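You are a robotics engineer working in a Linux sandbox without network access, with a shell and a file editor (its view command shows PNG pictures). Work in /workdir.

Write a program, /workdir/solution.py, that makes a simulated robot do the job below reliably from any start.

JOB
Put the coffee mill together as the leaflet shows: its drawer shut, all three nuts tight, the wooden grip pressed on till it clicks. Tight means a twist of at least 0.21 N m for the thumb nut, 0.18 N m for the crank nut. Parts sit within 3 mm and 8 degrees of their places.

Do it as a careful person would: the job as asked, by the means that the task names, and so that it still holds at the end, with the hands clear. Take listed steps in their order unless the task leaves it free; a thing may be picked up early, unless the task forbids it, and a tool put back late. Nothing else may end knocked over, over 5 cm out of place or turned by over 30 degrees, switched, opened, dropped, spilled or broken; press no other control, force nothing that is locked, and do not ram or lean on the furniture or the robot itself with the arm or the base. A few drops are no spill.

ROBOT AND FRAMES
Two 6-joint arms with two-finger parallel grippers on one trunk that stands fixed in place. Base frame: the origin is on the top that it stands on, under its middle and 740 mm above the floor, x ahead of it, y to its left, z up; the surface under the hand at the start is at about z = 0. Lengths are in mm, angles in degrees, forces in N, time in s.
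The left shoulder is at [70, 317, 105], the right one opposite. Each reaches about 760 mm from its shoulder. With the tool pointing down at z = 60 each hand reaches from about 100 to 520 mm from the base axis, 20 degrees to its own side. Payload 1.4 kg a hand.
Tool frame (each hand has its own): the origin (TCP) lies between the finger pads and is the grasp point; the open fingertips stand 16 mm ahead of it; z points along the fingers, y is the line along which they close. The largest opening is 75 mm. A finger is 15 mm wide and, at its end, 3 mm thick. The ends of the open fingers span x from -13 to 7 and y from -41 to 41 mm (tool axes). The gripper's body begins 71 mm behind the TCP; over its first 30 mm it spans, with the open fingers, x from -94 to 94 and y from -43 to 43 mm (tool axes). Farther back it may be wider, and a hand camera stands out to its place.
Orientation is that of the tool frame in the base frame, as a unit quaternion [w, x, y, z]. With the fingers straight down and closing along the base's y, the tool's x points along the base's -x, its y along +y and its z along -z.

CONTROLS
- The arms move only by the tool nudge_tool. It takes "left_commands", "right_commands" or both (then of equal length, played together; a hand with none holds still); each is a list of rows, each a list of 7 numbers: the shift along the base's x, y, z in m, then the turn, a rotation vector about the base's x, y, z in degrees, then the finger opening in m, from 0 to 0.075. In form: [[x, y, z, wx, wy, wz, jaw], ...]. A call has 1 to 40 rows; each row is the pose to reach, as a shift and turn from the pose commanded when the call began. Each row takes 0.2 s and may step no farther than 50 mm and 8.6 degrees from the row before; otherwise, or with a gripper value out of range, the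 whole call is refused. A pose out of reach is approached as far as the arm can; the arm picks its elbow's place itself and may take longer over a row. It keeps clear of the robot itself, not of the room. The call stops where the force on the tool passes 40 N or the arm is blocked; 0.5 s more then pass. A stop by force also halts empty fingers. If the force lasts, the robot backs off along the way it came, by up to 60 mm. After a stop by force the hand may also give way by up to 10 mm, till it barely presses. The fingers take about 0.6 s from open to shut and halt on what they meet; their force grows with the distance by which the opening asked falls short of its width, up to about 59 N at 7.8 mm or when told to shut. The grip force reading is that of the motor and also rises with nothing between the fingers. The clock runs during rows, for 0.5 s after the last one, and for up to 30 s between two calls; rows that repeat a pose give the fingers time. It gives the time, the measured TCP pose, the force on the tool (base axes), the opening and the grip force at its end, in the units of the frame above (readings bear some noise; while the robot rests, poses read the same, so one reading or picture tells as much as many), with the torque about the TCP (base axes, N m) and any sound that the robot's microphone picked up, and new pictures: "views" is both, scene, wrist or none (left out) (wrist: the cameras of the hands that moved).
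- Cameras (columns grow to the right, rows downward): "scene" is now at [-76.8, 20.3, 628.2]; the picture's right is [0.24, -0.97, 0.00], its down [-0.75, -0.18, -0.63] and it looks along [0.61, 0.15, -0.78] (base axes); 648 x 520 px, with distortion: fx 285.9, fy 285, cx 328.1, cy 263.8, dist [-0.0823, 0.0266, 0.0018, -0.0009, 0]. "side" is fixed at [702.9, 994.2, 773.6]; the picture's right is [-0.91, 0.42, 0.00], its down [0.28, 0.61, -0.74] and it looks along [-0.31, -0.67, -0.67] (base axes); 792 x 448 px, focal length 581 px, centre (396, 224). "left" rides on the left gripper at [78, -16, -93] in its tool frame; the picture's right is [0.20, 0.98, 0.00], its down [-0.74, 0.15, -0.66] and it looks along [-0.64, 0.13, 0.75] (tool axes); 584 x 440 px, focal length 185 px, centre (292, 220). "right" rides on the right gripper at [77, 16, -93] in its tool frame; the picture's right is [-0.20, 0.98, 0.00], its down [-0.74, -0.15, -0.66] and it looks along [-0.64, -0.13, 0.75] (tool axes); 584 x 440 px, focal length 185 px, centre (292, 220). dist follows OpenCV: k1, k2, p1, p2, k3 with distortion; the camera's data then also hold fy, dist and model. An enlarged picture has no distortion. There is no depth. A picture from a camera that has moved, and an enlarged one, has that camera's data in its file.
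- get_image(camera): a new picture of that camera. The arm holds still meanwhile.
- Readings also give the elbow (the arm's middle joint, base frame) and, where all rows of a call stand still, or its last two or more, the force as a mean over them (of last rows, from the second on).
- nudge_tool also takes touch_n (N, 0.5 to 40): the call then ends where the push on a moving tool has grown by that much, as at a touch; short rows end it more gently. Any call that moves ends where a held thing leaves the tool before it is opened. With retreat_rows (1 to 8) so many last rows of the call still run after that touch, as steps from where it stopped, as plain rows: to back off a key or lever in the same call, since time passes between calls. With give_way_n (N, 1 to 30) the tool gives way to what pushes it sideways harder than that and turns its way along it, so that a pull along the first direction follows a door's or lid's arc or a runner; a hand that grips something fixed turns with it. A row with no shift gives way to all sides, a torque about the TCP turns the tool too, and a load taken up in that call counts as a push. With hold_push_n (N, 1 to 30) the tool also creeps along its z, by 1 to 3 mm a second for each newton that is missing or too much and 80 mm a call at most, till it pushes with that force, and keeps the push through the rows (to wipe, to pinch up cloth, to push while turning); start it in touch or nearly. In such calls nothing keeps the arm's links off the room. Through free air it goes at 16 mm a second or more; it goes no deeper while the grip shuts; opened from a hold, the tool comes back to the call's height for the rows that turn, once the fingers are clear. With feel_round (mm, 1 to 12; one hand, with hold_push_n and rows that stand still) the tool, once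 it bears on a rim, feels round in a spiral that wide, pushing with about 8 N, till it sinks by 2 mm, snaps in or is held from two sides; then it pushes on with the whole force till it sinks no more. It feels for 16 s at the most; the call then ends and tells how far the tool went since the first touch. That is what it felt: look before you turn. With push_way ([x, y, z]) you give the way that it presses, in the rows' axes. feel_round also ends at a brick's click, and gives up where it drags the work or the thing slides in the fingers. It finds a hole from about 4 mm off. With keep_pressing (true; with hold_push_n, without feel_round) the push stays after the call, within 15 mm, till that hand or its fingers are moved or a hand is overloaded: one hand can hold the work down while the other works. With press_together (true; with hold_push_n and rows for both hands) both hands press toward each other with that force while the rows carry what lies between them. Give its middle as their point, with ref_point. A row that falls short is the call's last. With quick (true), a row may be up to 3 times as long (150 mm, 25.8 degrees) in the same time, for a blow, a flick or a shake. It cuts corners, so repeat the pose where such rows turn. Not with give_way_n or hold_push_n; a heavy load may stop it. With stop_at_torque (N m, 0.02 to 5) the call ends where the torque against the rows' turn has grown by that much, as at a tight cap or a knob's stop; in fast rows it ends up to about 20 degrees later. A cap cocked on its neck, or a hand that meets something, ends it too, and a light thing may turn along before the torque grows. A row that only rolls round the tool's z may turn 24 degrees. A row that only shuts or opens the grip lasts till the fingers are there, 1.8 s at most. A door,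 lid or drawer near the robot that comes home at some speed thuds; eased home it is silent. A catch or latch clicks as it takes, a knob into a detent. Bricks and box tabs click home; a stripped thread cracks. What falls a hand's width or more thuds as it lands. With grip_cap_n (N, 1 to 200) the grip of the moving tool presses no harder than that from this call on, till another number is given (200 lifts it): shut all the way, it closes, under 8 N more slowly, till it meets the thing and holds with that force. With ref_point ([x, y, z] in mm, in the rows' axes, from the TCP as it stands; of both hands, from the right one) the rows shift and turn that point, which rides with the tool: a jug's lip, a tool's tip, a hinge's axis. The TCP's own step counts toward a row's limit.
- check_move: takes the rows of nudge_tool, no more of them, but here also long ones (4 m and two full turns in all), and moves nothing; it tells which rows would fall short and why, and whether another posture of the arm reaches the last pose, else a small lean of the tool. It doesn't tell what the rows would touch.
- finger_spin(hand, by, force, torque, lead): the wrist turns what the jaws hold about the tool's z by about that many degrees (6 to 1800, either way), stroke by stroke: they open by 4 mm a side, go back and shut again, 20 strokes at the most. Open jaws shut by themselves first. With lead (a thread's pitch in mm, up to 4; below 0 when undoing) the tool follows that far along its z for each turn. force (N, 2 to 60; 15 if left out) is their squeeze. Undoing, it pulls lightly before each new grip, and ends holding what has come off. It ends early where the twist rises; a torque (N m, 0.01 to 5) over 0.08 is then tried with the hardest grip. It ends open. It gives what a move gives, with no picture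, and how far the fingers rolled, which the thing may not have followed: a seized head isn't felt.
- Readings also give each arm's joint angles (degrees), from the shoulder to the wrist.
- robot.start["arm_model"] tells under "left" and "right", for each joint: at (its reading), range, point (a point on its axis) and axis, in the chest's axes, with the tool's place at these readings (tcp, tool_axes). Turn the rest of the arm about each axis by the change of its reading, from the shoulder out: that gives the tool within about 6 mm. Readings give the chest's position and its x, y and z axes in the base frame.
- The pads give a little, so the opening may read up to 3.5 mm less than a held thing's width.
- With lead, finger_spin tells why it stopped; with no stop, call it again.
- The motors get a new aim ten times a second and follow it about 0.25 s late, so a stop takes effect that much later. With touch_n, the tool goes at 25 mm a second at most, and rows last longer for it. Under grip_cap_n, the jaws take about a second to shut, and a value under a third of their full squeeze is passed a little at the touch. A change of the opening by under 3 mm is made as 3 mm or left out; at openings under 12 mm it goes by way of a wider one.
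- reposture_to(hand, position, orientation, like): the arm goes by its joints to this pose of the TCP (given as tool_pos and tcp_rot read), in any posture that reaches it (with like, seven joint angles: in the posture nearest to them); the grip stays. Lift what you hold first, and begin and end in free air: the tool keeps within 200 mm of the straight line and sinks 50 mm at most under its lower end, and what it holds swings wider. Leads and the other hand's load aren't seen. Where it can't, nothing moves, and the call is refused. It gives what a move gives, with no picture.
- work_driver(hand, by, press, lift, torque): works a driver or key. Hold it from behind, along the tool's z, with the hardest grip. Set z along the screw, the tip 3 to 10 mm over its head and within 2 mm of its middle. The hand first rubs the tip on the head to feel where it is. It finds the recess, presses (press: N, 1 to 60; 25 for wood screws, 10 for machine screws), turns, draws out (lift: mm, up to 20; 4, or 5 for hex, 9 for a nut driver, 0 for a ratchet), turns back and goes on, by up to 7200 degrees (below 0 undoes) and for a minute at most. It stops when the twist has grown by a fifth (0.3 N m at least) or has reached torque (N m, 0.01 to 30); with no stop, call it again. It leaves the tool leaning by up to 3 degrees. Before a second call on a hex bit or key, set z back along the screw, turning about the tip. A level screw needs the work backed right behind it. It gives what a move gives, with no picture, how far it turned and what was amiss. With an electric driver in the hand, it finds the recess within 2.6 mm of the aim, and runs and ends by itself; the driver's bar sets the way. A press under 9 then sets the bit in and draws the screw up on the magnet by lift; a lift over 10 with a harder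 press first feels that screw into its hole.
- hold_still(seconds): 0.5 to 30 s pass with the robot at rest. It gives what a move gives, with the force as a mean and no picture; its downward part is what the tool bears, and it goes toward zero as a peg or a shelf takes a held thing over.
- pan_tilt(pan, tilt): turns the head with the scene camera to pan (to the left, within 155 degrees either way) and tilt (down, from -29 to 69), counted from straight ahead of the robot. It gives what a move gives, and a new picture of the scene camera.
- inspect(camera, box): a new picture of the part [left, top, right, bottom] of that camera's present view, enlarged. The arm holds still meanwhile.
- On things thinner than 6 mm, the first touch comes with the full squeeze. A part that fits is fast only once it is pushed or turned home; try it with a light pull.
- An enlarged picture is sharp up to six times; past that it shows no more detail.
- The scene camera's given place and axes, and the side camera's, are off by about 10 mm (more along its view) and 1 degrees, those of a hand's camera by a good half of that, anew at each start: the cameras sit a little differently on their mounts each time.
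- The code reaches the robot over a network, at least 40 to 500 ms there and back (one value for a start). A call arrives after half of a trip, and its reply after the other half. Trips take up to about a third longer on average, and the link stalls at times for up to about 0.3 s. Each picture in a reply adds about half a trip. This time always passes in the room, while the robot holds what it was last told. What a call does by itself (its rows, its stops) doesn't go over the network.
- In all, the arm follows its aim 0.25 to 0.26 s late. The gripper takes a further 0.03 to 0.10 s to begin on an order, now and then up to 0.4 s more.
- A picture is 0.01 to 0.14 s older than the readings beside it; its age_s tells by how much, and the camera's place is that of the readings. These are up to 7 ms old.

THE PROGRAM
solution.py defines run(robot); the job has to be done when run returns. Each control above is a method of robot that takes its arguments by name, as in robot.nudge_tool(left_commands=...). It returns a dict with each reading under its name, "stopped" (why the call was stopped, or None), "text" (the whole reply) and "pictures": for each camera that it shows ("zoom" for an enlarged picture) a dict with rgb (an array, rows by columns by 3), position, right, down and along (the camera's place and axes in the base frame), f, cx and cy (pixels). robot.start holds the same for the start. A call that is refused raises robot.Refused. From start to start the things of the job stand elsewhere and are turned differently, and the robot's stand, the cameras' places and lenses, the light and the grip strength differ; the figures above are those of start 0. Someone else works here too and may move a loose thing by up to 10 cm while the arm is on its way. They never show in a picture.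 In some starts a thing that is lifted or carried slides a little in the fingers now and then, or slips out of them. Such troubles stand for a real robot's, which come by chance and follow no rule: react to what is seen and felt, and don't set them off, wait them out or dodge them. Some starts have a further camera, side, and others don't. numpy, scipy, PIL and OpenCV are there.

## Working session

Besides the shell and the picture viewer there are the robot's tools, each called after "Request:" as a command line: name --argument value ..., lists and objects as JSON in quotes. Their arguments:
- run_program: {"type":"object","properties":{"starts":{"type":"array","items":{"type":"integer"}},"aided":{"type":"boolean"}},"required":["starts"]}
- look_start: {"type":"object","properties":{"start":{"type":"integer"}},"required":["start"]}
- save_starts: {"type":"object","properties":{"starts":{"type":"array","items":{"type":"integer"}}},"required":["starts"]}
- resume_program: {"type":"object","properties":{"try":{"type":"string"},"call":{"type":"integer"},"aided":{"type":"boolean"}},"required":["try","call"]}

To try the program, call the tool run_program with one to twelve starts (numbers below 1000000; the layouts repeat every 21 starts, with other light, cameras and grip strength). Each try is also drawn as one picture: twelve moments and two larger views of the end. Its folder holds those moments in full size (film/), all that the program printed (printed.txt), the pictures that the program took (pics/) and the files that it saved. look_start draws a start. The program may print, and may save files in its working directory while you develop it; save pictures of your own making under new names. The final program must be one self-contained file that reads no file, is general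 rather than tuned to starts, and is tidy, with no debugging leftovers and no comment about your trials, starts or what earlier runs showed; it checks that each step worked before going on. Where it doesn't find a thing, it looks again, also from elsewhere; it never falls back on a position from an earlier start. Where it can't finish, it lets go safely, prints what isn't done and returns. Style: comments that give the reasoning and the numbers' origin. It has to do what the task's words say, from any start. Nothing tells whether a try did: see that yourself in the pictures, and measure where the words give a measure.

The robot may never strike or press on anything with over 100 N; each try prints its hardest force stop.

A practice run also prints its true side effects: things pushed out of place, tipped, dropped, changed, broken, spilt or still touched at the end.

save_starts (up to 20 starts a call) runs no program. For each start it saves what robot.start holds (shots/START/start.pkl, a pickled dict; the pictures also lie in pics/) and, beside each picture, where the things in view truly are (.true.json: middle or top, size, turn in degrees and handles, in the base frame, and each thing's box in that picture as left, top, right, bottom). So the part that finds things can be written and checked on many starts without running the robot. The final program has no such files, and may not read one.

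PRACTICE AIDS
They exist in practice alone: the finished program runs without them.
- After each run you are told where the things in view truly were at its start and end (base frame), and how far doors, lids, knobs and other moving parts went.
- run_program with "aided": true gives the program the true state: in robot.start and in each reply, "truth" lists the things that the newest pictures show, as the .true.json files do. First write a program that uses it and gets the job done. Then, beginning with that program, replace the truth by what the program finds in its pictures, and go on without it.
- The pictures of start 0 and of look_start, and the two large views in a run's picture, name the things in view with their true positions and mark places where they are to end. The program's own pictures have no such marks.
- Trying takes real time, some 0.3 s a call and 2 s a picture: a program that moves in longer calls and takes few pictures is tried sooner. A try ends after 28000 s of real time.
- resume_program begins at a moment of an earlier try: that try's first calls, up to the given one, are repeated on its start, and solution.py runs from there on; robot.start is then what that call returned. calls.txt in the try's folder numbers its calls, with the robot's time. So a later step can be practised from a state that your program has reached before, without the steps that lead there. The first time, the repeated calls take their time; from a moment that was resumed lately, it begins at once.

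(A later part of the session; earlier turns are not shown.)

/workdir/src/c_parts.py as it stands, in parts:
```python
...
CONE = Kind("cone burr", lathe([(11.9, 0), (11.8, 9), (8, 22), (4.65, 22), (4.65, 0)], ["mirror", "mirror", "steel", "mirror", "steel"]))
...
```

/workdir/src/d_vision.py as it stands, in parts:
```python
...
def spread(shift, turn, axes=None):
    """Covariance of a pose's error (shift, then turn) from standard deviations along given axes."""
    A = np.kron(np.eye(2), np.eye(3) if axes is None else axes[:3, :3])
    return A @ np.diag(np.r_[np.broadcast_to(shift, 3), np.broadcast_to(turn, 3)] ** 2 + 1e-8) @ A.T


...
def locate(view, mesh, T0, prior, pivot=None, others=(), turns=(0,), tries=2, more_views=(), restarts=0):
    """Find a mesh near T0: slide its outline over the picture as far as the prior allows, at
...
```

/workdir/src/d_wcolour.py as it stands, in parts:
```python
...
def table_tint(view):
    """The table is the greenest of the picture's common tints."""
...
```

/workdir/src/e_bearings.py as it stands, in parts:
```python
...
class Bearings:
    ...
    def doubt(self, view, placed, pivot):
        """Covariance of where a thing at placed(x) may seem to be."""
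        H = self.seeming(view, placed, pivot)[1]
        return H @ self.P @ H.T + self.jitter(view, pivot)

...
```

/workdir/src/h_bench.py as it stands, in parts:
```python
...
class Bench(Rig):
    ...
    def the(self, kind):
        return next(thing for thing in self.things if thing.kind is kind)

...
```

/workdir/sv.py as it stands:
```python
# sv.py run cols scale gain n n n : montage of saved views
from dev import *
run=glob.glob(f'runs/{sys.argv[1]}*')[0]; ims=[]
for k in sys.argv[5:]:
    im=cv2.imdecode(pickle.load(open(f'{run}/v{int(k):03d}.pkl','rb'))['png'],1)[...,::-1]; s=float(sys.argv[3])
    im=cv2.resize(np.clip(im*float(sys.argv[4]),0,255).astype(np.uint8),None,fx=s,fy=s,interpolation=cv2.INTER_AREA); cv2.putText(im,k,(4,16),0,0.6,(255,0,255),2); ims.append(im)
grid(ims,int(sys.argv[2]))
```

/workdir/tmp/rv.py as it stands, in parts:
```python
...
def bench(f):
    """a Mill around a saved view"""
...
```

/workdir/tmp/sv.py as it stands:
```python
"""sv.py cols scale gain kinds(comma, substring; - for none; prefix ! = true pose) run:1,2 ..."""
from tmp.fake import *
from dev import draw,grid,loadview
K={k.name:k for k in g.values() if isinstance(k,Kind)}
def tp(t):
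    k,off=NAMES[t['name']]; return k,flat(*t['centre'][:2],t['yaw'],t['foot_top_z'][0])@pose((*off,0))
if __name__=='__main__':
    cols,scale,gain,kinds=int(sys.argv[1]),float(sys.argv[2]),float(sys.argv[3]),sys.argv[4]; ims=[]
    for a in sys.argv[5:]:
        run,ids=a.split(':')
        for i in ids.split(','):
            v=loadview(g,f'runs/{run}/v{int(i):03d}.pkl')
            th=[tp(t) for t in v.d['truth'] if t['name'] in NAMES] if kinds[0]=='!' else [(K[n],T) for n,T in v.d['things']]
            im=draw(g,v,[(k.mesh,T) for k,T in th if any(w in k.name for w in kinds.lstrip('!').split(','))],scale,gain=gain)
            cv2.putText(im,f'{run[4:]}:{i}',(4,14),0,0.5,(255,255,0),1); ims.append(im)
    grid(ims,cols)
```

```bash
cd /workdir && cat src/e_bearings.py; grep -h "sight_loose" runs/03[12]_*/log.txt | grep -E "(left|right) => fit" | sed -E 's/.*#[0-9]+ (.*) (left|right) => fit\(([0-9.]+) n[0-9]+ s([0-9.]+) \[(.*)\]\).*/\4 \3 \1 | \5/' | sort -rn | awk 'NR<=14{print} END{print NR}'; cat > tmp/t.py <<'E'
from tmp.rv import *
for n in (143,):
    b,v=bench('runs/032_start29/v%03d.pkl'%n); t=b.the(CONE)
    if v.name not in b.table_tints: b.table_tints[v.name]=table_tint(v)
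    D=b.bearings.doubt(v,t.placed,t.middle); print(np.sqrt(np.diag(D)))
    for z in (0.3,1,2,5):
        fit=locate(v,CONE.mesh,t.T,D+spread((3,3,z),(.2,.2,6)),t.middle,[],tries=4,restarts=6); print(n,fit.cover,fit.strain,fit.step)
    print([x['centre'] for x in v.d['truth'] if 'cone' in x['name']],t.middle)
E
./py tmp/t.py
```

```text
# --------------------------------------------------------------------------------------
# Calibration. The readings come from the motors, and the cameras sit a little off their
# given places. One Kalman filter learns all of that from pictures of the case and fingers.
# --------------------------------------------------------------------------------------

def gravity_torques(side, q):
    """Rough torques (N m) of the arm's own weight; the joints bend in proportion."""
    shoulder, elbow, wrist, cross, T = arm_points(side, q)
    places = np.array([(shoulder + elbow) / 2, (elbow + wrist) / 2, (wrist + cross) / 2, apply(T, (-40, 0, -100))])
    weights = vec(1.2, 0.9, 0.45, 0.9) * 9.81e-3
    pitch_axis = rz(q[0])[:, 1]
    joints = ((shoulder, pitch_axis), (elbow, pitch_axis), (wrist, pitch_axis), (cross, T[:3, :3] @ along(-q[5])), (cross, T[:3, 2]))
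    torques = np.zeros(6)
    for k, (point, axis) in enumerate(joints):
        moment = weights[min(k, 3):] @ (places[min(k, 3):] - point)
        torques[k + 1] = moment[0] * axis[1] - moment[1] * axis[0]
    return torques


def offset_pose(six):
    return pose(six[:3], rot(six[3:]))


def difference(A, B, pivot):
    """The step (shift, turn about the pivot) that takes B to A."""
    M = A @ inv(B)
    return np.r_[apply(M, pivot) - pivot, rotvec(M)]


class Viewpoint:
    """A camera's pose, with the readings from which it follows."""

    def __init__(self, name, given, bearings):
        self.name, self.given, self.camera = name, given, bearings.camera(name, given)


class Bearings:
    """The filter's state: for each arm 6 joint offsets, 6 sags and 6 numbers of its camera's
    mount; 6 for the scene camera; and the case's x, y and yaw, which serves as the landmark."""

    ARM = {"left": 0, "right": 18}
    SCENE, PLACE = np.arange(36, 42), np.arange(42, 45)

    def __init__(self, mounts):
        self.mounts = mounts
        # The spreads are those that the robot's description gives. The sag (degrees per N m)
        # shows in the wrist's small motors; 0.45 was measured on its pitch.
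        mean = np.r_[np.zeros(6), 0, 0, 0, 0.45, 0.35, 0, np.zeros(6)]
        arm = np.r_[1.2, 1.0, 1.0, 1.3, 1.8, 3.0, 0, 0.08, 0.1, 0.1, 0.25, 0.2, 4, 4, 9, 0.4, 0.4, 0.4]
        self.x = np.r_[mean, mean, np.zeros(9)]
        self.P = np.diag(np.r_[arm, arm, 8, 8, 16, 0.8, 0.8, 0.8, 0, 0, 0] ** 2)

    def bend(self, side, q, x=None):
        own = (self.x if x is None else x)[self.ARM[side]:]
        return own[:6] + own[6:12] * gravity_torques(side, q)

    def tool(self, side, q, x=None):
        """Where the tool truly is when the joints read q."""
        return forward(side, q + self.bend(side, q, x))

    def reading_for(self, side, true_q):
        return true_q - self.bend(side, true_q - self.bend(side, true_q))

    def mount(self, side, x=None):
        first = self.ARM[side] + 12
        return self.mounts[side] @ offset_pose((self.x if x is None else x)[first:first + 6])

    def camera(self, name, given, x=None):
        """A camera's true pose; `given` is the scene camera's given pose, or an arm's joints."""
        if name == "scene":
            return given @ offset_pose((self.x if x is None else x)[self.SCENE])
        return self.tool(name, given, x) @ self.mount(name, x)

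    def case(self, x=None):
        return flat(*(self.x if x is None else x)[self.PLACE])

    def forget_case(self, T, shift, turn):
        """The case has moved, to about T."""
        self.x[self.PLACE] = T[0, 3], T[1, 3], yaw_of(T)
        self.P[self.PLACE], self.P[:, self.PLACE] = 0, 0
        self.loosen_case(shift, turn)

    def loosen_case(self, shift, turn):
        self.P[self.PLACE, self.PLACE] += vec(shift, shift, turn) ** 2

    def seeming(self, view, placed, pivot):
        """Where a thing at placed(x) should seem to be in this view, and how that changes with x."""
        def seems(x):
            return view.camera @ inv(self.camera(view.name, view.given, x)) @ placed(x)

        T = seems(self.x)
        own = self.SCENE if view.name == "scene" else self.ARM[view.name] + np.arange(18)
        H = np.zeros((6, len(self.x)))
        for k in np.r_[own, self.PLACE]:
            H[:, k] = difference(seems(self.x + 0.01 * np.eye(len(self.x))[k]), T, pivot) / 0.01
        return T, H

    def doubt(self, view, placed, pivot):
        """Covariance of where a thing at placed(x) may seem to be."""
        H = self.seeming(view, placed, pivot)[1]
        return H @ self.P @ H.T + self.jitter(view, pivot)

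    @staticmethod
    def jitter(view, pivot):
        """What the filter can't explain: 0.3 mm and 0.1 degrees of the camera's pose in each picture."""
        lever = np.eye(6)
        lever[:3, 3:] = np.cross(np.eye(3), pivot - view.camera[:3, 3]).T * np.pi / 180
        return lever @ spread(0.3, 0.1) @ lever.T

    def learn(self, view, mesh, placed, others=(), noise=None, least=0.5):
        """Fit a mesh where placed(x) has it and take the result in. Gives the fit, or None."""
        pivot = apply(placed(self.x), mesh.points.mean(0))
        noise = self.jitter(view, pivot) if noise is None else noise
        before = self.x.copy()
        for round_ in range(3):
            T, H = self.seeming(view, placed, pivot)
            S = H @ self.P @ H.T + noise
            if round_ == 0:
                fit = locate(view, mesh, T, S, pivot, others, tries=4, restarts=24)
            else:
                fit = refine([view], mesh, T, S, pivot, others)
            if fit.cover < least or fit.count < 60 or fit.strain > 7:
                self.x = before
                return None
            gain = self.P @ H.T @ np.linalg.inv(S)
            self.x = self.x + gain @ fit.step
            # A long step isn't linear, so it is taken again from where it led.
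            if norm(fit.step[:3]) * norm(fit.step[3:]) < 4:
                break
        self.P = self.P - gain @ (S - fit.covariance) @ gain.T
        return fit
4.5 0.65 drawer | -0.6  0.5 -3.  -0.3 -0.   0.5
4.1 0.81 hopper cover | -0.2  5.3 -3.3  0.   0.4 -1.9
4.1 0.58 grind ring | -3.3  2.6  3.6 -0.1 -0.1  3.1
3.9 0.67 outer burr |  2.2 -1.8 -2.2  0.   0.  -1.1
3.9 0.57 grind ring | -0.5  0.9  2.4 -0.3 -0.3 -4.2
3.5 0.77 hopper cover |  -1.7   6.7  -2.5   0.1   0.3 -11.6
3.5 0.52 drawer | 10.3  0.9  1.8  0.1 -0.1 -0.1
3.5 0.46 drawer | -0.4  2.2 -1.7  0.1  0.4 -0.7
3.4 0.69 outer burr |  0.3  0.7 -1.9  0.   0.1 -0.3
3.3 0.73 sleeve | -1.3 -1.   1.5 -0.3  0.1 -3.9
3.3 0.46 drawer | -1.6  1.7 -1.5  0.   0.5 -1.8
3.2 0.78 sleeve | -0.1  0.1  1.5 -0.4 -0.  -3.2
3.2 0.73 spindle | -0.2 -2.8  1.4 -0.5  0.2 -2. 
3.2 0.67 thumb nut | -3.8 -0.8  2.7 -0.4 -0.3 -4.2
93
[0.78 0.9  0.43 0.11 0.11 0.16]
143 0.6604571872800701 6.0716037265823015 [-1.02  4.2   3.08  0.43 -0.09 -3.25]
143 0.6784587855205048 3.475519762857004 [-1.21  3.82  3.28  0.33 -0.1   2.49]
143 0.6651974479757127 2.352029326918293 [-1.14  3.87  3.24  0.28 -0.07  2.31]
143 0.785391343953711 1.614038996357464 [-2.25  0.92  4.41  0.18  0.19 -0.49]
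[[139.0, 208.0, 11.0]] [135.06 209.98  11.  ]
```

```bash
cd /workdir && ./py tmp/sv.py 3 0.9 1.3 - 032_start13:191,192,201,202,213,196; grep -E "^#(26[3-8]) " runs/032_start28/replies.txt | sed 's/\["[a-z]* joints allow[^"]*"\]//' | cut -c1-200;  grep -E "^#(25[5-9]|26[0-7]) " runs/032_start29/replies.txt | sed 's/\["[a-z]* joints allow[^"]*"\]//' | cut -c1-200
```

```text
#263 465.7 [473] inspect ['scene', 4] [] None
#264 471.6 [476] nudge_tool [19]  ('left', [315.8, 74.9, 113.6], [0.1, -0.8, 1.4], 22.4, 0.1)
#265 471.6 [477] inspect ['left', 4] [] None
#266 474.6 [478] nudge_tool [7]  ('left', [323.2, 58.2, 74.9], [2.0, -0.6, 5.2], 22.4, 0.0)
#267 476.3 [480] nudge_tool [4]  ('left', [318.2, 63.7, 90.4], [-0.1, 0.6, -1.5], 22.4, 0.0)
#268 477.4 [480] nudge_tool [1]  ('left', [318.2, 63.7, 90.4], [0.1, 0.5, -1.9], 22.4, 0.0)
#255 419.7 [450] inspect ['scene', 4] [] None
#256 425.7 [455] nudge_tool [13]  ('left', [323.1, -44.3, 121.6], [2.1, -4.2, 1.1], 22.1, 0.1)
#257 425.7 [456] inspect ['left', 4] [] None
#258 428.7 [457] nudge_tool [7]  ('left', [331.4, -56.1, 88.0], [-1.5, 0.9, 1.4], 22.1, 0.0)
#259 430.4 [459] nudge_tool [4]  ('left', [329.8, -54.6, 104.5], [-0.2, -0.2, -1.2], 22.1, 0.1)
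#260 431.4 [459] nudge_tool [1]  ('left', [329.9, -54.6, 104.6], [-0.6, 1.0, -0.8], 22.1, 0.1)
#261 432.5 [460] nudge_tool [1]  ('right', [242.7, -270.0, 269.3], [0.1, -1.0, 0.5], 57.1, 0.1)
#262 432.5 [461] inspect ['scene', 4] [] None
#263 434.8 [462] nudge_tool [3]  ('left', [324.7, -47.0, 124.3], [-2.5, 2.9, -2.0], 22.1, 0.0)
#264 434.8 [463] inspect ['left', 4] [] None
#265 437.9 [465] nudge_tool [7]  ('left', [330.5, -55.1, 86.4], [-3.1, 2.0, 1.8], 22.1, 0.0)
#266 439.1 [466] nudge_tool [2]  ('left', [333.0, -57.4, 86.4], [1.4, -3.9, 5.1], 22.1, 0.0)
#267 440.4 [467] nudge_tool [2]  ('left', [332.0, -56.1, 85.8], [-1.6, 1.9, 4.1], 22.1, 0.1)
```

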